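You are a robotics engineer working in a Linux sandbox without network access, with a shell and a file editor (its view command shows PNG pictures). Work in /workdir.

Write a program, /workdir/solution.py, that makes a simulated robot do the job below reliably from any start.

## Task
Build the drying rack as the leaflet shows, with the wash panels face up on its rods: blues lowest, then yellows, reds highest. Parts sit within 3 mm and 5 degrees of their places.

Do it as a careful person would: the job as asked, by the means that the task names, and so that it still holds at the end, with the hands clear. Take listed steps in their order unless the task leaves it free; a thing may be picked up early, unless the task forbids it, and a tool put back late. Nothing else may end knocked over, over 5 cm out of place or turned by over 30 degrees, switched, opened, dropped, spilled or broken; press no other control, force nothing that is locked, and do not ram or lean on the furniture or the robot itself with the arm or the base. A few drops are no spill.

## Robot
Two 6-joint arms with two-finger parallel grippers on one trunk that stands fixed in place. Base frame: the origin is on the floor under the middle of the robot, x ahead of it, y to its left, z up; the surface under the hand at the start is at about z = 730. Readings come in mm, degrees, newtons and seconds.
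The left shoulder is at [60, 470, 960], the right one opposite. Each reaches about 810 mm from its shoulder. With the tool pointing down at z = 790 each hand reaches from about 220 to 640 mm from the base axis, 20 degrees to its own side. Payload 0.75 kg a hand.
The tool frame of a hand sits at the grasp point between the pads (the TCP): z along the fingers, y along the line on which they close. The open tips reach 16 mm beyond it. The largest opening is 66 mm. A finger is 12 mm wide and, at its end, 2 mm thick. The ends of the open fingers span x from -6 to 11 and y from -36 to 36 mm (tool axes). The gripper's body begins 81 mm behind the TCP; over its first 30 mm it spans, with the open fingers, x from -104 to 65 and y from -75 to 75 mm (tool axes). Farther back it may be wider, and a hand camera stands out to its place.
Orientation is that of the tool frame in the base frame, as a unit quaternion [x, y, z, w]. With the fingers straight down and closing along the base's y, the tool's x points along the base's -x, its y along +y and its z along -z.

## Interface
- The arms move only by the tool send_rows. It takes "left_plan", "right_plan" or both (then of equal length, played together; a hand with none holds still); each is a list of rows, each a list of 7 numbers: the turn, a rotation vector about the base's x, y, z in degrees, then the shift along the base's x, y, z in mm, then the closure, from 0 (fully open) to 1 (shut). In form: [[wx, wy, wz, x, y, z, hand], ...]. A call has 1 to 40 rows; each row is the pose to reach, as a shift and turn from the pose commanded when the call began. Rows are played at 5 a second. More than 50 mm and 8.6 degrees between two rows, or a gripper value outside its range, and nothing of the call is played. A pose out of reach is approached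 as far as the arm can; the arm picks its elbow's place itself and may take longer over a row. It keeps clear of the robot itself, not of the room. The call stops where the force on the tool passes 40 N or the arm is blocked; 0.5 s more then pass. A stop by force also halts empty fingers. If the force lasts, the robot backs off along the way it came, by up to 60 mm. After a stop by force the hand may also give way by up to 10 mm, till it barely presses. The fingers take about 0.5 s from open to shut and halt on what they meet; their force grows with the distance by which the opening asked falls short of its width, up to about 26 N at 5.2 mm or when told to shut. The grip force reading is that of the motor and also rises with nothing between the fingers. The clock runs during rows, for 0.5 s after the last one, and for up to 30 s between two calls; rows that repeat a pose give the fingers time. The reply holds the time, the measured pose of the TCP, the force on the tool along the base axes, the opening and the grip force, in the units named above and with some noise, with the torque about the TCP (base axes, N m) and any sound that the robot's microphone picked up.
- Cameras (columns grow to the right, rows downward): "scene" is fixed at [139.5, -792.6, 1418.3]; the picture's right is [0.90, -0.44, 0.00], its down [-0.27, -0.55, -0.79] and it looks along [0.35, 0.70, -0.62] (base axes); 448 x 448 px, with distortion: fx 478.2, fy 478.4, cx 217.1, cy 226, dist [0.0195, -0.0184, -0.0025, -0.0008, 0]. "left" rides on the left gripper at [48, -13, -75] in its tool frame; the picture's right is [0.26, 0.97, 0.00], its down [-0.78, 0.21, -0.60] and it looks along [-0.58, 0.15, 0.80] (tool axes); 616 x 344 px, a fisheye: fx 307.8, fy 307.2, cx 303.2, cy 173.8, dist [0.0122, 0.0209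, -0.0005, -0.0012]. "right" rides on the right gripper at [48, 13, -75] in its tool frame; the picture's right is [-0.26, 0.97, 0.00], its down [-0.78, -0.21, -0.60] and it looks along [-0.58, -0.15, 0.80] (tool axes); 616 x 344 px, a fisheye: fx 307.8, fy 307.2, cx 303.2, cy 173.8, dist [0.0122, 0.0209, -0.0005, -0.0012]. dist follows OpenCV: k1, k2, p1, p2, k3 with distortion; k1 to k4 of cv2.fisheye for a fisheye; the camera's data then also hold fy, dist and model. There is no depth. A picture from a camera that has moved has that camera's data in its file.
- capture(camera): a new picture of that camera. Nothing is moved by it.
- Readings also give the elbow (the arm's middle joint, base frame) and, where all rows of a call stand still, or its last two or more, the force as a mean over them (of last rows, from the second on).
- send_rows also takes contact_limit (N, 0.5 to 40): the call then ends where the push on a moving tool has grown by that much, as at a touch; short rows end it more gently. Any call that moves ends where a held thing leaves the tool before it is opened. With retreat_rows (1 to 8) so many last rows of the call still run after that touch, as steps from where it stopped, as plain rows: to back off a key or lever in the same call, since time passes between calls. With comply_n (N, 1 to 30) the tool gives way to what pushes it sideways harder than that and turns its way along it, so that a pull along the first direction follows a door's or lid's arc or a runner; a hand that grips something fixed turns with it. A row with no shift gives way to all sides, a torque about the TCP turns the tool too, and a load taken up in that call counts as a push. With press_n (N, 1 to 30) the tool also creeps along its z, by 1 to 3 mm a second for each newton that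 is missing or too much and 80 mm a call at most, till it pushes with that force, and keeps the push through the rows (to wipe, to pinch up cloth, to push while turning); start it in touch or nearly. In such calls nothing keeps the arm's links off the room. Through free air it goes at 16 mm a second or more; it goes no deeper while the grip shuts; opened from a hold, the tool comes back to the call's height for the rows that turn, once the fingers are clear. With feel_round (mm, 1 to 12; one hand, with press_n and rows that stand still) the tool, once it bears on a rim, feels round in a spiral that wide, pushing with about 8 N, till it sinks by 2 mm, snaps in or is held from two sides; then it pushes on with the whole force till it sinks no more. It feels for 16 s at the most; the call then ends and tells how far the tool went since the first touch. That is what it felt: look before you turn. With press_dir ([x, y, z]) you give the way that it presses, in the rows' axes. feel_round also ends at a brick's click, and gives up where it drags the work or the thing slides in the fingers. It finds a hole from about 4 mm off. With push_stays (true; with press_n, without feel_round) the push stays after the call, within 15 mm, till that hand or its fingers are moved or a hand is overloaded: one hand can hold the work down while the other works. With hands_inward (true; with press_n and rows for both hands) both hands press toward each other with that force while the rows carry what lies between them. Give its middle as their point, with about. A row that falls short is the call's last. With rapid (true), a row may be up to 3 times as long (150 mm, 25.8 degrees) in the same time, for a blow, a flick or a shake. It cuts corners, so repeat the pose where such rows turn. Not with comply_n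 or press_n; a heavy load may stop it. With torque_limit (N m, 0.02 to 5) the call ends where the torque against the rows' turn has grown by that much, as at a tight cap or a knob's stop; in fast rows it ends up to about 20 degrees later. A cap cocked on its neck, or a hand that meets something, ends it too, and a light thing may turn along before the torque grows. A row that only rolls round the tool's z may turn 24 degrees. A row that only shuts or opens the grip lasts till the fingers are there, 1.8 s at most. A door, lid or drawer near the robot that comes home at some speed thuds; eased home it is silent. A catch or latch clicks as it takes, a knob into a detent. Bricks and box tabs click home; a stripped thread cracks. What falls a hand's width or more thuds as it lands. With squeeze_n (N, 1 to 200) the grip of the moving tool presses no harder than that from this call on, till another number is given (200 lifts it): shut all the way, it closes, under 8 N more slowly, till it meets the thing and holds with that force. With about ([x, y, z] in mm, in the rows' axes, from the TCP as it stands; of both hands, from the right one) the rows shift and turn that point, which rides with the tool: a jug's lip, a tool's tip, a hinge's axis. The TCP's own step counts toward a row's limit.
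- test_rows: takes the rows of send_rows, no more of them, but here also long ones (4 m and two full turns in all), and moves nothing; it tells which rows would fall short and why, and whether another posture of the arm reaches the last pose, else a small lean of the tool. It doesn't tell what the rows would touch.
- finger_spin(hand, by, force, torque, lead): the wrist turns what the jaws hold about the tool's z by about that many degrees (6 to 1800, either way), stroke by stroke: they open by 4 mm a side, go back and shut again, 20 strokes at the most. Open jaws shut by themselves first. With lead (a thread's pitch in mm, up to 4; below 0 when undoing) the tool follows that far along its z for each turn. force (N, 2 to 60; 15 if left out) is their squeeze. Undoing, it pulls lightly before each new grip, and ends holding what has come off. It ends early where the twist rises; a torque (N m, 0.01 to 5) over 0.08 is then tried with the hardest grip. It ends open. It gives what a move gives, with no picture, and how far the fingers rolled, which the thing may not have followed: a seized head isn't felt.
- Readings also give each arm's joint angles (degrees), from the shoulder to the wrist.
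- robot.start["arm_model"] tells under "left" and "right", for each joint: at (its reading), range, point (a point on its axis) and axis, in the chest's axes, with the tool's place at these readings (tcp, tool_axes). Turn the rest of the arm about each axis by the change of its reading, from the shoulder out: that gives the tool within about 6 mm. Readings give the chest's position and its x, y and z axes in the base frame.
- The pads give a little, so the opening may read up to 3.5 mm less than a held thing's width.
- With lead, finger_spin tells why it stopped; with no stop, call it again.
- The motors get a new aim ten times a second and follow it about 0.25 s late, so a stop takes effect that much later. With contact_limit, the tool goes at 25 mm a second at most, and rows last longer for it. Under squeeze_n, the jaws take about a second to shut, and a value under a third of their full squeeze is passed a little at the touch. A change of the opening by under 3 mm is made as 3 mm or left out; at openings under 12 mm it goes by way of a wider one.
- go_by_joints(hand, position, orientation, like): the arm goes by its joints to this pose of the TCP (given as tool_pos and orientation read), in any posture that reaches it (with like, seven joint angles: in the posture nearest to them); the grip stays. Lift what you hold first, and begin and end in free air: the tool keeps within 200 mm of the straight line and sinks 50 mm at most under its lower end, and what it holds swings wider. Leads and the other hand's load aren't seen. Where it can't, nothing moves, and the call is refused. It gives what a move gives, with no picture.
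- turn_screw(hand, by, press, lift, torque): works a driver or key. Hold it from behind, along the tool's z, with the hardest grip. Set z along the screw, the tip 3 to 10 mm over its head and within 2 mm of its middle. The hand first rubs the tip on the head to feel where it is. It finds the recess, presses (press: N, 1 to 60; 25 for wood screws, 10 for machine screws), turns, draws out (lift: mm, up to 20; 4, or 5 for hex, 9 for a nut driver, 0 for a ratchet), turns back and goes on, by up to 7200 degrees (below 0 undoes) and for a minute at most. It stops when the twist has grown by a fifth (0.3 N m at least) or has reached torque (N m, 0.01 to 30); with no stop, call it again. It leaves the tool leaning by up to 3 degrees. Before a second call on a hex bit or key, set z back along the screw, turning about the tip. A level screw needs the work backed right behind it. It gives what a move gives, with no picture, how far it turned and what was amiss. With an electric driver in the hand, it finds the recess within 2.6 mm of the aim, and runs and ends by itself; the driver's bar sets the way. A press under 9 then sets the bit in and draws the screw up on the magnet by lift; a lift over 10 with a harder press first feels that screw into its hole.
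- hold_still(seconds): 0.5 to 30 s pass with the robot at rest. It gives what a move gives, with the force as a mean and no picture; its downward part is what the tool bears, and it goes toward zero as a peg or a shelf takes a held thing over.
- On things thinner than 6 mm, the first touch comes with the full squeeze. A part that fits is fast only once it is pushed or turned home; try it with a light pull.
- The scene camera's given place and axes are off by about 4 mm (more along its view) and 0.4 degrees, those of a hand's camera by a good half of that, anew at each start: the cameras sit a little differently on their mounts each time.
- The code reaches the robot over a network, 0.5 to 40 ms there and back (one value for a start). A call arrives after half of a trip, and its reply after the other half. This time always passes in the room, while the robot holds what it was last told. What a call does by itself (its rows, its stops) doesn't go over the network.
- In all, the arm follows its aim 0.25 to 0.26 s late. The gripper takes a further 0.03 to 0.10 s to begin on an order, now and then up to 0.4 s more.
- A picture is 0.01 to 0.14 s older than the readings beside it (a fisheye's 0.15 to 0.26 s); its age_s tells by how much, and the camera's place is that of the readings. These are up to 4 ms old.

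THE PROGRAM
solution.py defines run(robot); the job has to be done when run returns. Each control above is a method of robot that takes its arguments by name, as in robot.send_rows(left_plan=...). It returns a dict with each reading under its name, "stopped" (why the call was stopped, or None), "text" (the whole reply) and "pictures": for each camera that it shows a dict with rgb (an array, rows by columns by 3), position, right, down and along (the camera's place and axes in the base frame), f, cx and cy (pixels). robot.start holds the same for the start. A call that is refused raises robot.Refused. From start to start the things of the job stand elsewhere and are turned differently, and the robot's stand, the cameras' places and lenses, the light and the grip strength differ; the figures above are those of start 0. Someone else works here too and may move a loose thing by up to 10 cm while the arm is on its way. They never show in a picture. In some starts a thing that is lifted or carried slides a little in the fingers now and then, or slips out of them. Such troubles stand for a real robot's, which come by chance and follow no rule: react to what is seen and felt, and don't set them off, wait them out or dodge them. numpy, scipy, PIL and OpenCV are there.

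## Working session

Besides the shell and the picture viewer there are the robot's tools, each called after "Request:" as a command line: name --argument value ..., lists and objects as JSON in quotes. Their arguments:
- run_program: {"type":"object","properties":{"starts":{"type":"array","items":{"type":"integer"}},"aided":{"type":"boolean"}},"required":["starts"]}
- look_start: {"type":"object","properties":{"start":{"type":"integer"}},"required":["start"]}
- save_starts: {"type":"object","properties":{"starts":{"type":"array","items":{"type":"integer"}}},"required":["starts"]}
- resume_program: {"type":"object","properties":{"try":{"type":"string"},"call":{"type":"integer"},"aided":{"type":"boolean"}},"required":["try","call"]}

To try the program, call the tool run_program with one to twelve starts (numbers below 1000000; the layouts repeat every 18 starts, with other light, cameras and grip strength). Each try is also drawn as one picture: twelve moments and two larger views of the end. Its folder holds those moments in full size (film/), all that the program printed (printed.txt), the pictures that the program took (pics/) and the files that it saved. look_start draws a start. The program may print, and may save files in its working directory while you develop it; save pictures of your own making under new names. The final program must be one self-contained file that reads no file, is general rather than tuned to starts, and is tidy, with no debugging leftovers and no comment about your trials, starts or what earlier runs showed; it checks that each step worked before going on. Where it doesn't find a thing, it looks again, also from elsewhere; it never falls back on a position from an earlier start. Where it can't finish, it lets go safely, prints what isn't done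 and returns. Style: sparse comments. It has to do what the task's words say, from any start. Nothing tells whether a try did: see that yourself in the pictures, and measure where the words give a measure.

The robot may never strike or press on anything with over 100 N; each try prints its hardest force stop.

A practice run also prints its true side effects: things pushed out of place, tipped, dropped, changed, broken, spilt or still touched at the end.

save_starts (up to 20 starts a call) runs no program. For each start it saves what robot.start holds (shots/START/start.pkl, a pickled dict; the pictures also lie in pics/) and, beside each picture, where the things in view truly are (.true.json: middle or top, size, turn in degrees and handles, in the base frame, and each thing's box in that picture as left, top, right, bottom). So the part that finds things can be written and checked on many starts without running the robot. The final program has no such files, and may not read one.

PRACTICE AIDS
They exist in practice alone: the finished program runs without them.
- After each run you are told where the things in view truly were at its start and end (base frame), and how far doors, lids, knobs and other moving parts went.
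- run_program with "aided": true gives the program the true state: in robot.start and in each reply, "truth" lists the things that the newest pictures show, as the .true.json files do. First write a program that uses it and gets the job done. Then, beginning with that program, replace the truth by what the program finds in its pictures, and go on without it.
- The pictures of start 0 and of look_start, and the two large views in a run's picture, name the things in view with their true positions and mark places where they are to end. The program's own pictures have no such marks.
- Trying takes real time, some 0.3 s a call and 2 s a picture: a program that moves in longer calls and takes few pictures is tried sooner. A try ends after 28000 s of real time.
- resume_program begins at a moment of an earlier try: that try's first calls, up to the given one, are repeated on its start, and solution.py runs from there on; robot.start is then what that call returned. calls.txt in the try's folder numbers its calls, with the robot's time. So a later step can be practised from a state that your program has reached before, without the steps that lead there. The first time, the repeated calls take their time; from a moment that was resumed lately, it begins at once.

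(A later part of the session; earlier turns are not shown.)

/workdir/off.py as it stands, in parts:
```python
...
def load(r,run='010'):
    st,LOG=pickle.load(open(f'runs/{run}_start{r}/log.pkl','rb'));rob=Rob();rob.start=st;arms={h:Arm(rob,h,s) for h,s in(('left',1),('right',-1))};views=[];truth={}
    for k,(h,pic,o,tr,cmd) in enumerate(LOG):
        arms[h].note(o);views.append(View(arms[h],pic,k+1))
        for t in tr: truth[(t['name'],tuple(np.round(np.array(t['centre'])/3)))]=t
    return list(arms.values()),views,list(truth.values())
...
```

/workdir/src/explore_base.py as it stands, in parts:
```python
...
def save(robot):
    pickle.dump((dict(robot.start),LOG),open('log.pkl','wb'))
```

```bash
cd /workdir && ls s; grep -n "    def \|^def \|^class " s/*.py | awk -F: '{print $1":"$2":"$3}' | sed 's/  */ /g' | cut -c1-110 | tail -110
```

```text
a_geo.py
b_kin.py
c_shapes.py
d_view.py
e_find.py
f_arm.py
g_plan.py
h_table.py
i_build.py
s/f_arm.py:107: def learn(self, share=1.0)
s/f_arm.py:115: def slide(self, T, step)
s/f_arm.py:118: def settle(self, T, tolerance, safe=lambda
s/f_arm.py:136: def grip(self, opening, rows)
s/g_plan.py:3:class Terrain
s/g_plan.py:10: def __init__(self, things)
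s/g_plan.py:20: def under(self, points)
s/g_plan.py:24: def room(self, T, points)
s/g_plan.py:32: def cost(self, T, points)
s/g_plan.py:36:class Grasp
s/g_plan.py:39: def __init__(self, R, contact, bite, width, opening, cost, seats=True, press=0.0)
s/g_plan.py:46:def grasps(shape)
s/g_plan.py:79:def inside(points, boxes, margin)
s/g_plan.py:84:def symmetries(shape)
s/g_plan.py:89:def awkwardness(arm, T, opening, terrain, spare=8)
s/g_plan.py:97:def sweeps(part, terrain)
s/g_plan.py:119:def on_edge(shape, T, start)
s/g_plan.py:130:class Plan
s/g_plan.py:137: def __init__(self, arms, shape, start, goal, berths, terrain, tipping)
s/g_plan.py:158: def costs(self, poses, terrain)
s/g_plan.py:163: def pick(self, part, table, avoid)
s/g_plan.py:179: def put(self, move)
s/g_plan.py:191:class Move
s/g_plan.py:194: def __init__(self, part, arm, grasp, symmetry, lean, via)
s/g_plan.py:201: def sag(self, before)
s/g_plan.py:205: def rolled(self)
s/g_plan.py:209: def play(self, lengthwise=0.4)
s/h_table.py:12:class Table
s/h_table.py:15: def __init__(self, arms)
s/h_table.py:20: def picture(self, arm)
s/h_table.py:24: def parts(self, shape)
s/h_table.py:27: def area(self)
s/h_table.py:32: def terrain(self, without=None)
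s/h_table.py:36: def calibrate(self, views)
s/h_table.py:52: def find_leaflet(self, views)
s/h_table.py:54: def ink(foot, half)
s/h_table.py:66: def align(self, view)
s/h_table.py:73: def rack(self)
s/h_table.py:76: def align_to_rack(self, views, without)
s/h_table.py:81: def find_base(self, views, rack)
s/h_table.py:91: def on_rack(self, part)
s/h_table.py:94: def lift_out(self, part)
s/h_table.py:100: def pinned(self, part)
s/h_table.py:106: def refine(self, views)
s/h_table.py:111: def name_panels(self, views)
s/h_table.py:120: def note_stands(self)
s/h_table.py:127: def impossible(self, thing)
s/h_table.py:129: def share_in(other, depth)
s/h_table.py:138: def find(self, shape, views, area, thorough)
s/h_table.py:164: def fitted(self, shape, T, doubt, views)
s/h_table.py:172: def find_all(self, views, thorough)
s/h_table.py:175: def berths(self, shape, terrain, on_base, R, yaws, at_rim=False)
s/h_table.py:197: def perches(self, height, terrain)
s/h_table.py:209:def borne_out(things, views, others)
s/h_table.py:217:def certain(shape, shares, score)
s/i_build.py:18:def mirrored(arm, row)
s/i_build.py:23:class Slot
s/i_build.py:26: def __init__(self, shape, x, y, z, yaw=0, colour=None, below=None)
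s/i_build.py:29: def __str__(self)
s/i_build.py:34: def takes(self, part)
s/i_build.py:37: def miss(self, local)
s/i_build.py:44: def fits(self, local, leeway)
s/i_build.py:50:def leaflet_steps()
s/i_build.py:63:class Stuck(Exception)
s/i_build.py:67:class Builder
s/i_build.py:68: def __init__(self, robot)
s/i_build.py:76: def outline(self, arm)
s/i_build.py:80: def above(self, arm, T, margin=Terrain.TRAVEL, points=None)
s/i_build.py:85: def travel(self, arm, T)
s/i_build.py:92: def cross(self, arm, T)
s/i_build.py:107: def survey(self, rows)
s/i_build.py:115: def look_at(self, point, earlier, square_to=None)
s/i_build.py:138: def look(self, arm)
s/i_build.py:145: def take_stock(self)
s/i_build.py:167: def search(self, shape, point)
s/i_build.py:193: def near(self, point, loose_only=False)
s/i_build.py:199: def lose(self, part)
s/i_build.py:203: def seen(self, part, views)
s/i_build.py:224: def check_base(self, views)
s/i_build.py:236: def inspect(self, part, neighbours=(), views=())
s/i_build.py:260: def measure_load(self, move, view)
s/i_build.py:276: def in_place(self, move)
s/i_build.py:286: def steady(self, move)
s/i_build.py:297: def measure_shift(self, move, view)
s/i_build.py:314: def pick(self, move, wary=True)
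s/i_build.py:335: def lift(self, move)
s/i_build.py:351: def reach_down(self, arm, hover, T, tolerance)
s/i_build.py:367: def release(self, arm, opening)
s/i_build.py:379: def destination(self, move)
s/i_build.py:388: def hover(self, move, tool, tolerance)
s/i_build.py:394: def set_down(self, move, tool)
s/i_build.py:401: def put_back(self, move)
s/i_build.py:408: def drop_onto_pegs(self, move, T)
s/i_build.py:423: def put(self, move)
s/i_build.py:457: def push_pose(self, rod, end, narrow)
s/i_build.py:468: def push_rod(self, rod, slot)
s/i_build.py:495: def sweep(self, part, slot)
s/i_build.py:525: def recover(self, arm, move)
s/i_build.py:541: def slot_of(self, part)
s/i_build.py:545: def filled(self)
s/i_build.py:550: def exposed(self)
s/i_build.py:553: def goal(self, slot)
s/i_build.py:557: def plan(self, parts, slot, with_berths, start, planned=())
s/i_build.py:579: def next_move(self, step)
s/i_build.py:598: def choose(self, slot, parts, avoid)
s/i_build.py:616: def make_room(self, parts, avoid)
s/i_build.py:627: def advance(self, step, avoid)
s/i_build.py:661: def build(self)
s/i_build.py:682: def finish(self)
s/i_build.py:697:def run(robot)
```

```bash
cd /workdir && sed -n 220,456p s/i_build.py; sed -n 60,140p s/f_arm.py
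```

```text
        elif not part.holder:
            self.table.lift_out(part)
        return verdict

    def check_base(self, views):
        """Finds the base again if it has been moved; says whether it was in its place."""
        table, fresh = self.table, []
        if borne_out(table.rack(), views, table.things) is not False:
            return True
        log('base amiss')  # dev
        for turn in range(6):
            fresh += self.look_at(table.base.middle + rot(Z * 72 * turn) @ X * 70 * (turn > 0), fresh)
            if turn and table.find_base(fresh, table.rack() if turn < 4 else [table.base]):
                return False
        raise Stuck('the base was lost')

    def inspect(self, part, neighbours=(), views=()):
        """Checks where a part is and that its neighbours have stayed, from more sides while there is doubt."""
        table, views, doubtful = self.table, list(views), [part, *neighbours]
        for turn in range(3):
            first, earlier = doubtful[0], list(views)
            if first.shape is ROD:
                for outward in (-first.T[:3, 0], first.T[:3, 0]):
                    views += self.look_at(first.middle + outward * 103, earlier, outward)
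            else:
                views += self.look_at(first.middle, earlier)
            if not self.check_base(views):
                views = self.look_at(first.middle, [])
            if part.holder:
                table.align_to_rack(views, first)
            verdicts = {other: self.seen(other, views) for other in doubtful}
            doubtful = [other for other, verdict in verdicts.items()
                        if verdict is False or not self.slot_of(other) and (other.holder and turn == 0 or other.shape is CAP and len(views) < 2)
                        or verdict is None and (other is part or other.shape is ROD and part.shape in (PANEL, ROD))]
            if not doubtful:
                return
        for other in doubtful:
            if verdicts[other] is False:
                self.lose(other)

    def measure_load(self, move, view):
        """Refits the held part, which may have slid down or swung between the pads; says whether it is still held well."""
        part, things, clear = move.part, self.table.things, True
        if move.blind:
            return True
        start, (down, doubt) = part.local, move.play()
        shares = fit(part, [move.held], doubt, [view], things, (4, 3, 2))
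        if shares[support(part, [view], things)[1] > 12].min(initial=1) < 0.72:
            starts = [shifted(about(PADS, Y * pitch) @ move.held, down * drop)
                      for drop, pitch in grid(range(0, 19 if part.shape is SIDE else 10, 3), (0, -5, 5, -11, 11))]
            shares = fit(part, [start, part.local] + starts, doubt, [view], things, (7, 5, 4, 3, 2))
            if borne_out([part], [view], things) is not True:
                part.local, clear = start, part.shape is not SIDE
        log('  in hand', 100 * shares, support(part, [view], self.table.things)[1], gap(move.arm.T @ part.local, move.arm.T @ move.held), move.sag(move.held), clear)  # dev
        return clear and move.sag(move.held) < 4.5

    def in_place(self, move):
        """Whether the part between the open fingers still lies as it was last seen."""
        part, view, things, start = move.part, self.table.picture(move.arm), self.table.things, move.part.local
        view.slack = move.arm.slack
        fit(part, [start], RESTING, [view], things, (7, 5, 4, 3, 2))
        there = borne_out([part], [view], things) is not False and norm(gap(part.local, start)) < 5
        log('  between', part.shape.name, there, 100 * support(part, [view], things)[0], support(part, [view], things)[1], gap(part.local, start))  # dev
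        part.local = start
        return there

    def steady(self, move):
        """Whether the held part has stayed where it was in the fingers."""
        if move.blind or move.alarms > 3:
            return True
        before = move.part.local
        self.measure_load(move, self.table.picture(move.arm))
        slid, move.part.local = move.sag(before) > 2.5, before
        move.alarms += slid
        if slid: log('  SLID')  # dev
        return not slid

    def measure_shift(self, move, view):
        """How far the part sits along the fingers from where it was meant to: it may have been moved just before the grip."""
        part, things = move.part, self.table.things
        if move.blind:
            return 0
        start, plain = part.local, evidence(part, [view], things)
        starts = [move.held @ pose(X * (apply(inv(move.held), PADS)[0, 0] - x)) for x in span(part.shape.low[0], part.shape.high[0], 4)]
        shares = fit(part, [start] + starts, move.play(2)[1], [view], things, (4, 3, 2))
        shift = (inv(move.held) @ part.local)[0, 3]
        log('  scan', shift, evidence(part, [view], things) - plain, 100 * shares)  # dev
        if evidence(part, [view], things) < plain + min(5 + abs(shift) / 2, 10) or shares.min() < 0.48:
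            part.local, shift = start, 0
        move.held, move.origin = move.held @ pose(X * shift), (move.origin[0], move.origin[1] @ pose(X * shift))
        return abs(shift)

    # ------------------------------------------------------------ handling

    def pick(self, move, wary=True):
        arm, part, grasp = move.arm, move.part, move.grasp
        self.travel(arm, self.above(arm, raised(part.T @ move.lean @ grasp.pose @ pose(Z * -25), 40)))
        before, view = part.T, self.look(arm)
        if not self.seen(part, [view]):
            self.inspect(part)
        if part not in self.table.things or norm(gap(part.T, before)) > 4:
            return False
        T = raised(part.T @ move.lean @ grasp.pose, -grasp.press)
        arm.asked = grasp.opening
        top = apply(part.T, part.shape.body.reshape(-1, 3))[:, 2].max()
        hover = raised(T, max(self.above(arm, T, Terrain.SWAY, hand_points(grasp.opening))[2, 3] - T[2, 3], top + 3 - apply(T, TIP)[0, 2]))
        self.travel(arm, raised(hover, 15))
        reached = self.reach_down(arm, hover, T, grasp.leeway)
        disturbed = reached and wary and not self.in_place(move)
        move.origin = arm.T, part.T
        if reached and not disturbed and self.lift(move):
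            return True
        self.release(arm, grasp.opening)
        return disturbed and self.pick(move, False)

    def lift(self, move):
        """Shuts the fingers and lifts the part, if it is between them."""
        arm, part, grasp = move.arm, move.part, move.grasp
        arm.grip(0, 5)
        log('  gripped', arm.opening, gap(part.T @ grasp.pose, arm.T))  # dev
        if not grasp.least < arm.opening < grasp.width + 2:
            return False
        # The pads centre the part and square it to the hand.
        contact = grasp.contact
        nominal = inv(grasp.pose) @ contact
        shift = gap(inv(arm.T) @ part.T @ contact, nominal) * [1, 0, 1, 0, 1, 0]
        move.held = nudged(nominal, shift) @ inv(contact)
        part.holder, part.local, arm.load = arm, move.held, part
        arm.slide(arm.within_reach(raised(arm.T, 30)), 8)
        return True

    def reach_down(self, arm, hover, T, tolerance):
        """Lowers the open fingers to T; says whether they got there."""
        lead = np.zeros(3)
        for attempt in range(4):
            arm.settle(shifted(hover, lead * [1, 1, 0]), 1.3 * tolerance)
            arm.slide(shifted(T, lead), 6)
            miss = gap(T, arm.T)[:3]
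            log('  down', gap(T, arm.T))  # dev
            if norm(miss) < tolerance * (2.7 + 0.3 * attempt):
                return True
            lead = np.clip(lead + 0.7 * miss, -4, 4)
            arm.slide(hover, 8)
            if norm(miss) > 8:
                break
        return False

    def release(self, arm, opening):
        part, arm.load = arm.load, None
        if part:
            part.set(part.T)
            part.since = self.table.pictures + 1
        arm.grip(opening, 4)
        if abs(arm.T[2, 1]) > 0.75:
            arm.slide(arm.meant @ pose(Z * -20), 4)
        arm.slide(arm.within_reach(raised(arm.meant, 28)), 8)
        self.cross(arm, self.above(arm, arm.meant, points=hand_points(WIDE)))
        arm.asked = WIDE

    def destination(self, move):
        """The tool's pose at the held part's next place, that place, and whether it is its slot."""
        for berths in (False, True) if move.slot else (True,):
            cost, release, T, final = self.plan([move.part], move.slot, berths, move.origin[1], move.via).put(move)
            if cost < (9 if move.via else 25):
                break
        log('  to', final, cost, T[:3, 3])  # dev
        return (release @ inv(move.part.local), T, final) if np.isfinite(cost) else (*move.origin, False)

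    def hover(self, move, tool, tolerance):
        """Settles at a pose, after a trial a little higher up, unless the held part slides."""
        arm, steady = move.arm, functools.partial(self.steady, move)
        self.travel(arm, raised(tool, 20))
        return arm.settle(raised(tool, 5), 4, steady) and arm.settle(tool, tolerance, steady) and steady()

    def set_down(self, move, tool):
        arm = move.arm
        if not self.hover(move, self.above(arm, tool, Terrain.SWAY), 1.5):
            return False
        arm.slide(self.above(arm, tool, Terrain.TOUCH, hand_points(round(arm.opening) + 8)), 5)
        return True

    def put_back(self, move):
        move.alarms = np.inf
        self.set_down(move, move.origin[0])
        self.release(move.arm, move.grasp.opening)
        move.part.set(move.origin[1])
        self.inspect(move.part)

    def drop_onto_pegs(self, move, T):
        """Lets the part fall between barely opened fingers; takes it up again if it has stayed on the pegs."""
        arm, part = move.arm, move.part
        arm.grip(move.grasp.width + 4.5, 4)
        view, before = self.look(arm), part.T
        starts = [T] + on_pegs(raised(before, gap(T, before)[2]))
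        fit(part, [inv(arm.T) @ start for start in starts], (1.5, 1, 1, 1, 1, 1), [view], self.table.things, (7, 5, 4, 3, 2))
        log('  caged', gap(part.T, T), 100 * support(part, [view], self.table.things)[0], support(part, [view], self.table.things)[1])  # dev
        if gap(part.T, T)[2] < 3:
            return True
        stands = part.T
        arm.slide(raised(arm.meant, gap(stands, before)[2]), 3)
        part.local = inv(arm.T) @ stands
        return not self.lift(move)

    def put(self, move):
        """Brings the held part to its slot, or to a berth: on the way, or if it won't go in."""
        arm, part, shape, misses = move.arm, move.part, move.part.shape, 0
        while True:
            move.slot = move.slot if misses < len(DITHER) and not move.rolled() else None
            self.travel(arm, self.above(arm, self.destination(move)[0] @ pose(SIGHT * -100)))
            view = self.look(arm)
            if not self.measure_load(move, view) and move.may_put_back:
                return self.put_back(move)
            self.check_base([view])
            tool, T, final = self.destination(move)
            if not final:
                if self.set_down(move, raised(tool, FALL[PANEL] * (T[2, 3] > MAT_Z + SIDE_HEIGHT))):
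                    break
                continue
            # A panel runs on a little the way that tilted fingers point.
            lead = 1.2 * tool[:3, 2] / tool[2, 2] * (X + Y) if shape is PANEL else DITHER[misses] * (shape is not ROD)
            tool = shifted(tool, lead + Z * FALL[shape])
            if self.hover(move, tool, 0.65):
                log('  put', gap(part.T, T))  # dev
                if norm(gap(tool, arm.T)[:3]) < 3 and (LOOSE[shape].any() or self.drop_onto_pegs(move, T)):
                    T = shifted(T, (gap(part.T, T)[:3] - lead) * LOOSE[shape])
                    break
                misses += 1
        self.release(arm, move.grasp.opening)
        neighbours = self.exposed() if final else []
        part.set(T, self.table.base if final else None)
        part.leeway, part.tries = LEEWAY[shape] - max(0, 0.5 - 0.2 * part.tries), part.tries + final
        if shape is PANEL and move.origin[1][2, 2] < 0.5 < T[2, 2] and not final:
            # Its back didn't tell which end the label is at.
            return self.lose(part)
        self.inspect(part, [other for other in neighbours if other is not part])
        log('  placed', move.slot.miss(inv(self.table.base.T) @ part.T) if final else part.middle)  # dev

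    def strain(self, T, spare=8):
        """The cost of holding the tool at these poses; infinite out of reach."""
        q, stretch = self.joints(T), norm(self.chain.wrist(shifted(T, -self.error[6:9])), axis=-1)
        room = np.minimum(q - self.chain.range[:, 0], self.chain.range[:, 1] - q).min(-1)
        fine = (room > 3) & (stretch < self.chain.reach - spare) & (stretch > 230) & (q[..., 4] > 12)
        cost = (np.maximum(stretch - 540, 0) / 32) ** 2 + (angle(T[..., :3, 2], -Z) / 25) ** 2
        cost += (q[..., 3] / 90) ** 2 + (np.maximum(30 - q[..., 4], 0) / 14) ** 2 + np.abs(q[..., 5] / 130) ** 3
        return np.where(fine, cost, np.inf)

    def within_reach(self, T):
        wrist = self.chain.wrist(shifted(T, -self.error[6:9]))
        spare = np.sqrt((self.chain.reach - 10) ** 2 - wrist[2] ** 2) - norm(wrist[:2])
        return shifted(T, unit(wrist * [1, 1, 0]) * min(spare, 0))

    def line(self, A, B, step):
        d = gap(B, A)
        count = int(max(norm(d[:3]), 5 * norm(d[3:])) / step) + 1
        return [self.joints(nudged(A, d * (k + 1) / count)) for k in range(count)]

    def arc(self, a, b, step):
        coarse = [self.chain.forward(q) for q in np.linspace(a, b, 7)]
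        d = np.array([gap(A, B) for A, B in zip(coarse, coarse[1:])])
        length = 6 * max(norm(d[:, :3], axis=1).max(), 5 * norm(d[:, 3:], axis=1).max())
        return list(np.linspace(a, b, int(max(length, 4 * np.abs(b - a).max()) / step) + 2)[1:])

    def play(self, path):
        """Goes through the joint targets, leading each joint by its friction."""
        aims, origin = [], self.aim
        for q in path:
            self.way = np.where(np.abs(q - self.goal) > 0.01, np.sign(q - self.goal), self.way)
            last, self.goal, self.aim = self.aim, q, self.chain.forward(q + LAG * self.way)
            step = gap(self.aim, last)
            count = int(max(norm(step[:3]) / 48, norm(step[3:]) / 8.3)) + 1
            aims += [nudged(last, step * (k + 1) / count) for k in range(count)]
        for start in range(0, len(aims), 40):
            rows = [[*np.roll(gap(aim, origin), 3).tolist(), 1 - self.asked / WIDE] for aim in aims[start:start + 40]]
            reply = self.robot.send_rows(**{self.name + '_plan': rows})
            self.note(reply)
            origin = aims[start + len(rows) - 1]
            if reply['stopped']:
                self.restart()
                raise Halted(self, reply['stopped'])

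    def restart(self):
        """Takes the command to be where the arm is."""
        self.goal, self.aim, self.way = self.q, self.chain.forward(self.q), np.zeros(6)

    def learn(self, share=1.0):
        """After a move through free air: leads the next ones by what this one missed, and returns that."""
        miss = gap(self.meant, self.T)
        self.aim = nudged(self.aim, -share * miss)
        if norm(miss) > 25:
            self.restart()
        return miss

    def slide(self, T, step):
        self.play(self.line(self.meant, T, step) + [self.joints(T)])

    def settle(self, T, tolerance, safe=lambda: True):
        """Comes down to a pose with every joint sliding, while that is safe and until they happen to stick close to it."""
        q = self.joints(T)
        travel = self.joints(raised(T, -15)) - q
        start = q - np.where(travel < -0.01, -1, 1) * np.maximum(np.abs(travel), SWING)
        start -= travel * max(0, 1 - (self.pose_at(start) - T)[2, 3] / 15)
        held_up = 0
        for attempt in range(10):
            if not safe():
                return False
            self.play(self.arc(self.goal, start, 15) + list(np.linspace(start, q, 7)) + [q] * 2)
            miss = self.learn(1 / min(attempt + 1, 3))
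            log('  settle', miss)  # dev
            held_up = held_up + 1 if miss[2] < -2.5 or norm(miss) > 10 else 0
            if norm(miss * [1, 1, 0.25, 0.5, 0.5, 1]) < tolerance * (1 + attempt / 8) or held_up == 3:
                break
        return True

    def grip(self, opening, rows):
        self.asked = float(np.clip(opening, 0, WIDE))
        self.play([self.goal] * rows)
```

```bash
cd /workdir && python - <<'E'
from PIL import Image, ImageDraw
names=[135,138,141,143,145,147,149,152,154,159,162,166]
W=Image.new('RGB',(480*3,268*4))
for i,n in enumerate(names):
    im=Image.open(f'runs/035_start135/pics/{n}_right.png').convert('RGB').resize((480,268))
    ImageDraw.Draw(im).text((5,5),f'{n}',fill=(0,255,0))
    W.paste(im,((i%3)*480,(i//3)*268))
W.save('v/a.png')
E
for n in 127_left 131_right 135_right 138_right 141_right 143_right 145_right 147_right 149_right 152_right 154_right 159_right; do echo $n $(cut -c1-45 runs/035_start135/pics/$n.json); done; awk '$1>95 && $1<118' runs/035_start135/calls.txt | tr '\n' ';'
```

```text
127_left {"position": [323.5, 37.4, 918.9], "right": [
131_right {"position": [407.8, -97.9, 924.2], "right":
135_right {"position": [406.7, -97.1, 868.4], "right":
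138_right {"position": [405.7, -97.8, 893.6], "right":
141_right {"position": [353.8, -120.0, 949.3], "right":
143_right {"position": [411.7, -123.6, 903.7], "right":
145_right {"position": [409.7, -120.5, 886.4], "right":
147_right {"position": [411.4, -122.8, 881.7], "right":
149_right {"position": [411.7, -121.2, 882.0], "right":
152_right {"position": [411.2, -121.9, 881.1], "right":
154_right {"position": [409.7, -122.0, 878.8], "right":
159_right {"position": [414.7, -167.5, 931.1], "right":
96 212.1 s capture;97 215.0 s send_rows;98 215.0 s capture;99 216.0 s send_rows;100 217.5 s send_rows;101 219.0 s send_rows;102 221.0 s send_rows;103 223.4 s send_rows;104 223.4 s capture;105 229.3 s send_rows;106 235.2 s send_rows;107 235.2 s capture;108 237.3 s send_rows;109 240.0 s send_rows;110 241.6 s send_rows;111 241.6 s capture;112 243.5 s send_rows;113 245.0 s send_rows;114 245.0 s capture;115 251.3 s send_rows;116 251.3 s capture;117 254.0 s send_rows;
```

View /workdir/v/a.png

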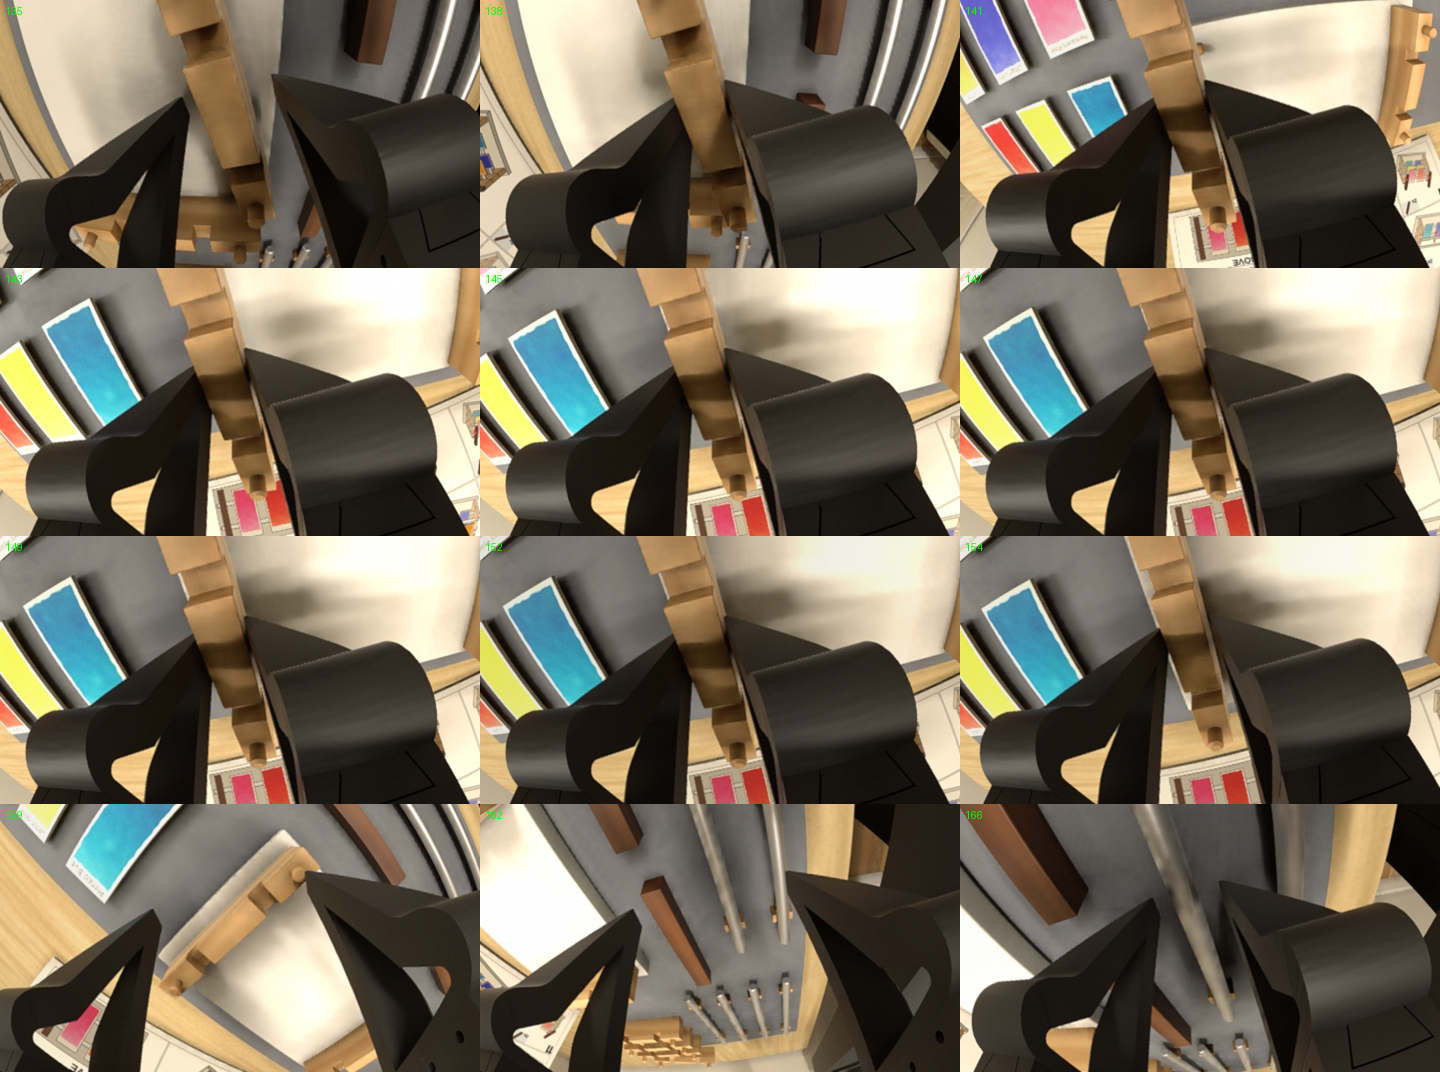

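```bash
cd /workdir && cat > solution.py <<'E'
def run(robot):
    print({k: v for k, v in robot.start.items() if k.endswith('tool_pos')})
E
```

```text
(no output)
```

Request:
resume_program --try "035_start135" --call 133

```text
start 135: the program ran to its end; ended at 275 s after 0 calls; force stops 0; side effects: none; picture: runs/036_start135/film.png
truly, at the start (base frame, mm): notched side middle [475.0, 120.0, 765.0], turned -90.0 degrees; rack rod middle [250.0, 240.0, 754.0], turned -90.0 degrees; ultramarine wash panel middle [314.0, -330.0, 753.0], turned -90.0 degrees; notched side middle [475.0, 168.0, 765.0], turned -90.0 degrees; rack rod middle [290.0, 240.0, 754.0], turned -90.0 degrees; phthalo blue wash panel middle [466.0, -245.0, 753.0], turned -90.0 degrees; notched side middle [475.0, 216.0, 765.0], turned -90.0 degrees; rack rod middle [330.0, 240.0, 754.0], turned -90.0 degrees; gamboge wash panel middle [314.0, -415.0, 753.0], turned -90.0 degrees; notched side middle [475.0, 264.0, 765.0], turned -90.0 degrees; rack rod middle [370.0, 240.0, 754.0], turned -90.0 degrees; lemon yellow wash panel middle [466.0, -330.0, 753.0], turned -90.0 degrees; notched side middle [475.0, 312.0, 765.0], turned -90.0 degrees; rack rod middle [250.0, -45.0, 754.0], turned -90.0 degrees; scarlet wash panel middle [466.0, -415.0, 753.0], turned -90.0 degrees; notched side middle [468.0, 383.0, 765.0], turned 65.0 degrees
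truly, at the end (base frame, mm): notched side middle [455.0, 45.0, 783.0], turned -90.0 degrees; rack rod middle [250.0, 240.0, 754.0], turned -90.0 degrees; ultramarine wash panel middle [314.0, -330.0, 753.0], turned -90.0 degrees; notched side middle [455.0, -135.0, 783.0], turned 90.0 degrees; rack rod middle [290.0, 240.0, 754.0], turned -90.0 degrees; phthalo blue wash panel middle [466.0, -245.0, 753.0], turned -90.0 degrees; notched side middle [475.0, 216.0, 765.0], turned -90.0 degrees; rack rod middle [330.0, 240.0, 754.0], turned -90.0 degrees; gamboge wash panel middle [314.0, -415.0, 753.0], turned -90.0 degrees; notched side middle [475.0, 264.0, 765.0], turned -90.0 degrees; rack rod middle [370.0, 240.0, 754.0], turned -90.0 degrees; lemon yellow wash panel middle [466.0, -330.0, 753.0], turned -90.0 degrees; notched side middle [475.0, 312.0, 765.0], turned -90.0 degrees; rack rod middle [250.0, -45.0, 754.0], turned -90.0 degrees; scarlet wash panel middle [466.0, -415.0, 753.0], turned -90.0 degrees; notched side middle [468.0, 383.0, 765.0], turned 65.0 degrees
{'left_tool_pos': [303.2, 328.7, 983.6], 'right_tool_pos': [437.4, -148.8, 847.7]}
```

```bash
cd /workdir && cp final035.py solution.py && awk '$2>274 && $2<400' runs/035_start135/calls.txt | awk '{printf "%s:%s:%s  ", $1,$2,substr($4,1,4)} END{print ""}'; python - <<'E'
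from PIL import Image, ImageDraw
import glob, os, json
fs=sorted(glob.glob('runs/035_start135/pics/*.png'),key=lambda f:int(os.path.basename(f).split('_')[0]))
caps=[l.split() for l in open('runs/035_start135/calls.txt') if 'capture' in l]
print(len(fs),len(caps))
fs=fs[len(fs)-len(caps):]
sel=[(f,c) for f,c in zip(fs,caps) if 296<float(c[1])<400]
print(len(sel))
W=Image.new('RGB',(400*4,224*((len(sel)+3)//4)))
for i,(f,c) in enumerate(sel):
    im=Image.open(f).convert('RGB').resize((400,224))
    p=json.load(open(f[:-3]+'json'))['position']
    ImageDraw.Draw(im).text((5,5),f'{os.path.basename(f)} call {c[0]} {c[1]}s {p}',fill=(0,255,0))
    W.paste(im,((i%4)*400,(i//4)*224))
W.save('v/a.png')
E
sed -n 457,494p s/i_build.py
```

```text
132:275.1:send  133:275.1:capt  134:285.7:send  135:285.7:capt  136:287.6:send  137:290.4:send  138:291.7:send  139:291.7:capt  140:293.4:send  141:294.9:send  142:294.9:capt  143:298.9:send  144:300.4:send  145:301.9:send  146:303.9:send  147:306.5:send  148:306.6:capt  149:312.4:send  150:312.4:capt  151:317.2:send  152:317.2:capt  153:326.8:send  154:326.8:capt  155:330.2:send  156:330.2:capt  157:336.8:send  158:336.8:capt  159:338.2:send  160:340.9:send  161:343.9:send  162:346.2:send  163:346.2:capt  164:347.9:send  165:349.4:send  166:349.4:capt  167:352.0:send  168:352.0:capt  169:354.8:send  170:357.5:send  171:360.4:send  172:361.7:send  173:363.2:send  174:365.2:send  175:369.1:send  176:369.1:capt  177:374.0:send  178:378.8:send  179:378.8:capt  180:389.2:send  181:394.9:send  182:394.9:capt  183:396.9:send  184:399.6:send  
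275 272
12
    def push_pose(self, rod, end, narrow):
        """The best cost, arm and pose from which an opening finger brings this end of a rod to its place."""
        target, found = rod.holder.T @ pose(rod.local[:3, 3] * [1, 0, 1] + end * ROD.high[0] * Y), []
        turns = np.array([pose(R=rot(-Y * tilt) @ rot(-X * end * lean) @ DOWN) for tilt, lean in grid(span(-10, 50, 10), span(26, 46, 5))])
        for arm, distance in itertools.product(self.arms, (15, 10, 6)):
            opening = min(round(narrow + 2.3 * (abs(rod.local[1, 3]) + distance)), 56)
            poses = target @ turns @ pose(Z * 1.5 - TIP + end * (opening / 2 + 2) * Y)
            cost = awkwardness(arm, poses @ pose(end * 4 * Y), opening - 8, self.table.terrain(rod)) + 30 / distance
            found.append((cost.min(), arm, poses[cost.argmin()]))
        return min(found, key=lambda entry: entry[0])

    def push_rod(self, rod, slot):
        """Slides a rod back along its notches with the back of an opening finger, which is steadier than the arm."""
        base, narrow = self.table.base, 13
        offset = slot.miss(inv(base.T) @ rod.T)[1]
        rod.set(base.T @ shifted(slot.local, Y * offset), base)
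        end = np.sign(offset)
        cost, arm, T = self.push_pose(rod, end, narrow)
        log('push', str(slot), offset, cost, arm.name)  # dev
        if not np.isfinite(cost) or rod.tries > 8:
            rod.leeway = 2.7
            return False
        hover, arm.asked, rod.tries = self.above(arm, T, Terrain.SWAY, hand_points(narrow)), narrow, rod.tries + 1
        self.travel(arm, self.above(arm, hover, points=hand_points(WIDE)))
        reached = self.reach_down(arm, hover, T, 0.8)
        if reached:
            self.look(arm)
            shut, wide = end * apply(inv(base.T) @ arm.T, TIP - end * np.outer([2, 2 + WIDE / 2], Y))[:, 1] - ROD.high[0] - arm.overrun
            for short in np.arange(int(abs(offset) / 1.4), -1, -1) * 3.2:
                arm.grip(WIDE * shut / (shut - wide) - short, 2)
            log('  pushed', arm.asked, arm.opening, gap(arm.T, T))  # dev
            rod.local = slot.local
        self.release(arm, narrow)
        self.inspect(rod, [part for part in self.exposed() if part.shape in (ROD, PANEL) and part is not rod])
        arm.overrun -= reached * np.clip(0.6 * end * rod.local[1, 3], -1, 1.5)
        log('  rod at', rod.local[1, 3])  # dev
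        return True
```

View /workdir/v/a.png

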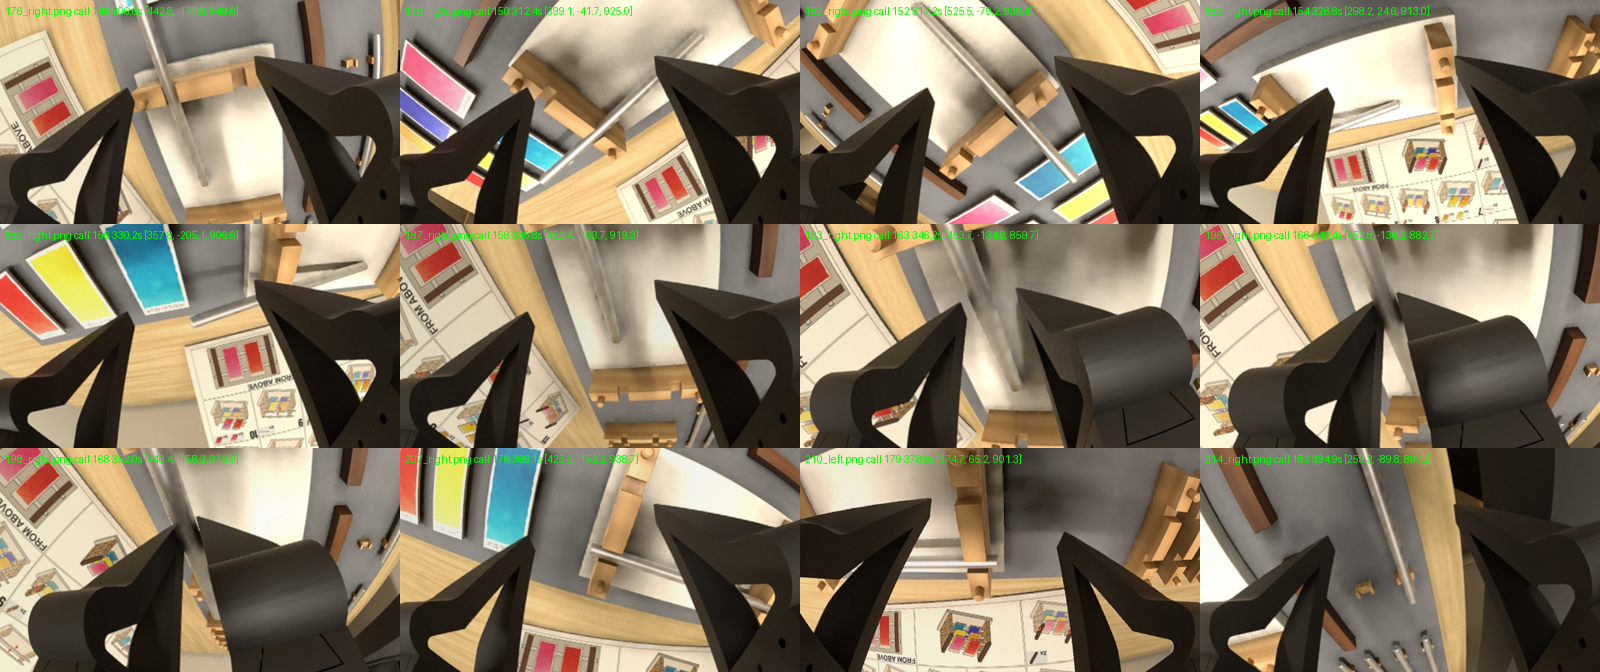

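```bash
cd /workdir && cat > solution.py <<'E'
def run(robot):
    print({k: v for k, v in robot.start.items() if k.startswith('right_') and k != 'right_joint angles'})
E
```

```text
(no output)
```

Request:
resume_program --try "035_start135" --call 162

```text
start 135: the program ran to its end; ended at 346 s after 0 calls; force stops 0; side effects: none; picture: runs/037_start135/film.png
truly, at the start (base frame, mm): notched side middle [475.0, 120.0, 765.0], turned -90.0 degrees; rack rod middle [250.0, 240.0, 754.0], turned -90.0 degrees; ultramarine wash panel middle [314.0, -330.0, 753.0], turned -90.0 degrees; notched side middle [475.0, 168.0, 765.0], turned -90.0 degrees; rack rod middle [290.0, 240.0, 754.0], turned -90.0 degrees; phthalo blue wash panel middle [466.0, -245.0, 753.0], turned -90.0 degrees; notched side middle [475.0, 216.0, 765.0], turned -90.0 degrees; rack rod middle [330.0, 240.0, 754.0], turned -90.0 degrees; gamboge wash panel middle [314.0, -415.0, 753.0], turned -90.0 degrees; notched side middle [475.0, 264.0, 765.0], turned -90.0 degrees; rack rod middle [370.0, 240.0, 754.0], turned -90.0 degrees; lemon yellow wash panel middle [466.0, -330.0, 753.0], turned -90.0 degrees; notched side middle [475.0, 312.0, 765.0], turned -90.0 degrees; rack rod middle [250.0, -45.0, 754.0], turned -90.0 degrees; scarlet wash panel middle [466.0, -415.0, 753.0], turned -90.0 degrees; notched side middle [468.0, 383.0, 765.0], turned 65.0 degrees
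truly, at the end (base frame, mm): notched side middle [455.0, 45.0, 783.0], turned -90.0 degrees; rack rod middle [250.0, 240.0, 754.0], turned -90.0 degrees; ultramarine wash panel middle [314.0, -330.0, 753.0], turned -90.0 degrees; notched side middle [455.0, -135.0, 783.0], turned 90.0 degrees; rack rod middle [290.0, 240.0, 754.0], turned -90.0 degrees; phthalo blue wash panel middle [466.0, -245.0, 753.0], turned -90.0 degrees; notched side middle [475.0, 216.0, 765.0], turned -90.0 degrees; rack rod middle [330.0, 240.0, 754.0], turned -90.0 degrees; gamboge wash panel middle [314.0, -415.0, 753.0], turned -90.0 degrees; notched side middle [475.0, 264.0, 765.0], turned -90.0 degrees; rack rod middle [370.0, 240.0, 754.0], turned -90.0 degrees; lemon yellow wash panel middle [466.0, -330.0, 753.0], turned -90.0 degrees; notched side middle [475.0, 312.0, 765.0], turned -90.0 degrees; rack rod middle [250.0, -45.0, 754.0], turned -90.0 degrees; scarlet wash panel middle [466.0, -415.0, 753.0], turned -90.0 degrees; notched side middle [468.0, 383.0, 765.0], turned 65.0 degrees
{'right_tool_pos': [480.9, -83.7, 789.7], 'right_orientation': [0.705, -0.703, 0.06, -0.075], 'right_force': [1.4, 0.8, 0.7], 'right_wrist_torque': [-0.07, 0.0, 0.03], 'right_opening': 27.8, 'right_grip_force': 0.1, 'right_elbow': [248.8, -281.1, 1108.0]}
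```

Request:
resume_program --try "035_start135" --call 167

```text
start 135: the program ran to its end; ended at 352 s after 0 calls; force stops 0; side effects: rack rod21 is still touched; picture: runs/038_start135/film.png
truly, at the start (base frame, mm): notched side middle [475.0, 120.0, 765.0], turned -90.0 degrees; rack rod middle [250.0, 240.0, 754.0], turned -90.0 degrees; ultramarine wash panel middle [314.0, -330.0, 753.0], turned -90.0 degrees; notched side middle [475.0, 168.0, 765.0], turned -90.0 degrees; rack rod middle [290.0, 240.0, 754.0], turned -90.0 degrees; phthalo blue wash panel middle [466.0, -245.0, 753.0], turned -90.0 degrees; notched side middle [475.0, 216.0, 765.0], turned -90.0 degrees; rack rod middle [330.0, 240.0, 754.0], turned -90.0 degrees; gamboge wash panel middle [314.0, -415.0, 753.0], turned -90.0 degrees; notched side middle [475.0, 264.0, 765.0], turned -90.0 degrees; rack rod middle [370.0, 240.0, 754.0], turned -90.0 degrees; lemon yellow wash panel middle [466.0, -330.0, 753.0], turned -90.0 degrees; notched side middle [475.0, 312.0, 765.0], turned -90.0 degrees; rack rod middle [250.0, -45.0, 754.0], turned -90.0 degrees; scarlet wash panel middle [466.0, -415.0, 753.0], turned -90.0 degrees; notched side middle [468.0, 383.0, 765.0], turned 65.0 degrees
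truly, at the end (base frame, mm): notched side middle [455.0, 45.0, 783.0], turned -90.0 degrees; rack rod middle [250.0, 240.0, 754.0], turned -90.0 degrees; ultramarine wash panel middle [314.0, -330.0, 753.0], turned -90.0 degrees; notched side middle [453.0, -136.0, 783.0], turned 90.0 degrees; rack rod middle [290.0, 240.0, 754.0], turned -90.0 degrees; phthalo blue wash panel middle [466.0, -245.0, 753.0], turned -90.0 degrees; notched side middle [475.0, 216.0, 765.0], turned -90.0 degrees; rack rod middle [330.0, 240.0, 754.0], turned -90.0 degrees; gamboge wash panel middle [314.0, -415.0, 753.0], turned -90.0 degrees; notched side middle [475.0, 264.0, 765.0], turned -90.0 degrees; rack rod middle [370.0, 240.0, 754.0], turned -90.0 degrees; lemon yellow wash panel middle [466.0, -330.0, 753.0], turned -90.0 degrees; notched side middle [475.0, 312.0, 765.0], turned -90.0 degrees; rack rod middle [250.0, -45.0, 754.0], turned -90.0 degrees; scarlet wash panel middle [466.0, -415.0, 753.0], turned -90.0 degrees; notched side middle [468.0, 383.0, 765.0], turned 65.0 degrees
{'right_tool_pos': [468.2, -95.3, 859.9], 'right_orientation': [-0.69, 0.709, 0.012, 0.144], 'right_force': [2.5, 2.8, -1.4], 'right_mean force': [2.7, 2.55, -1.42], 'right_wrist_torque': [-0.04, 0.04, -0.01], 'right_opening': 8.6, 'right_grip_force': 21.7, 'right_elbow': [225.0, -321.9, 1171.1]}
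```

```bash
cd /workdir && cp final035.py solution.py
```

```text
(no output)
```

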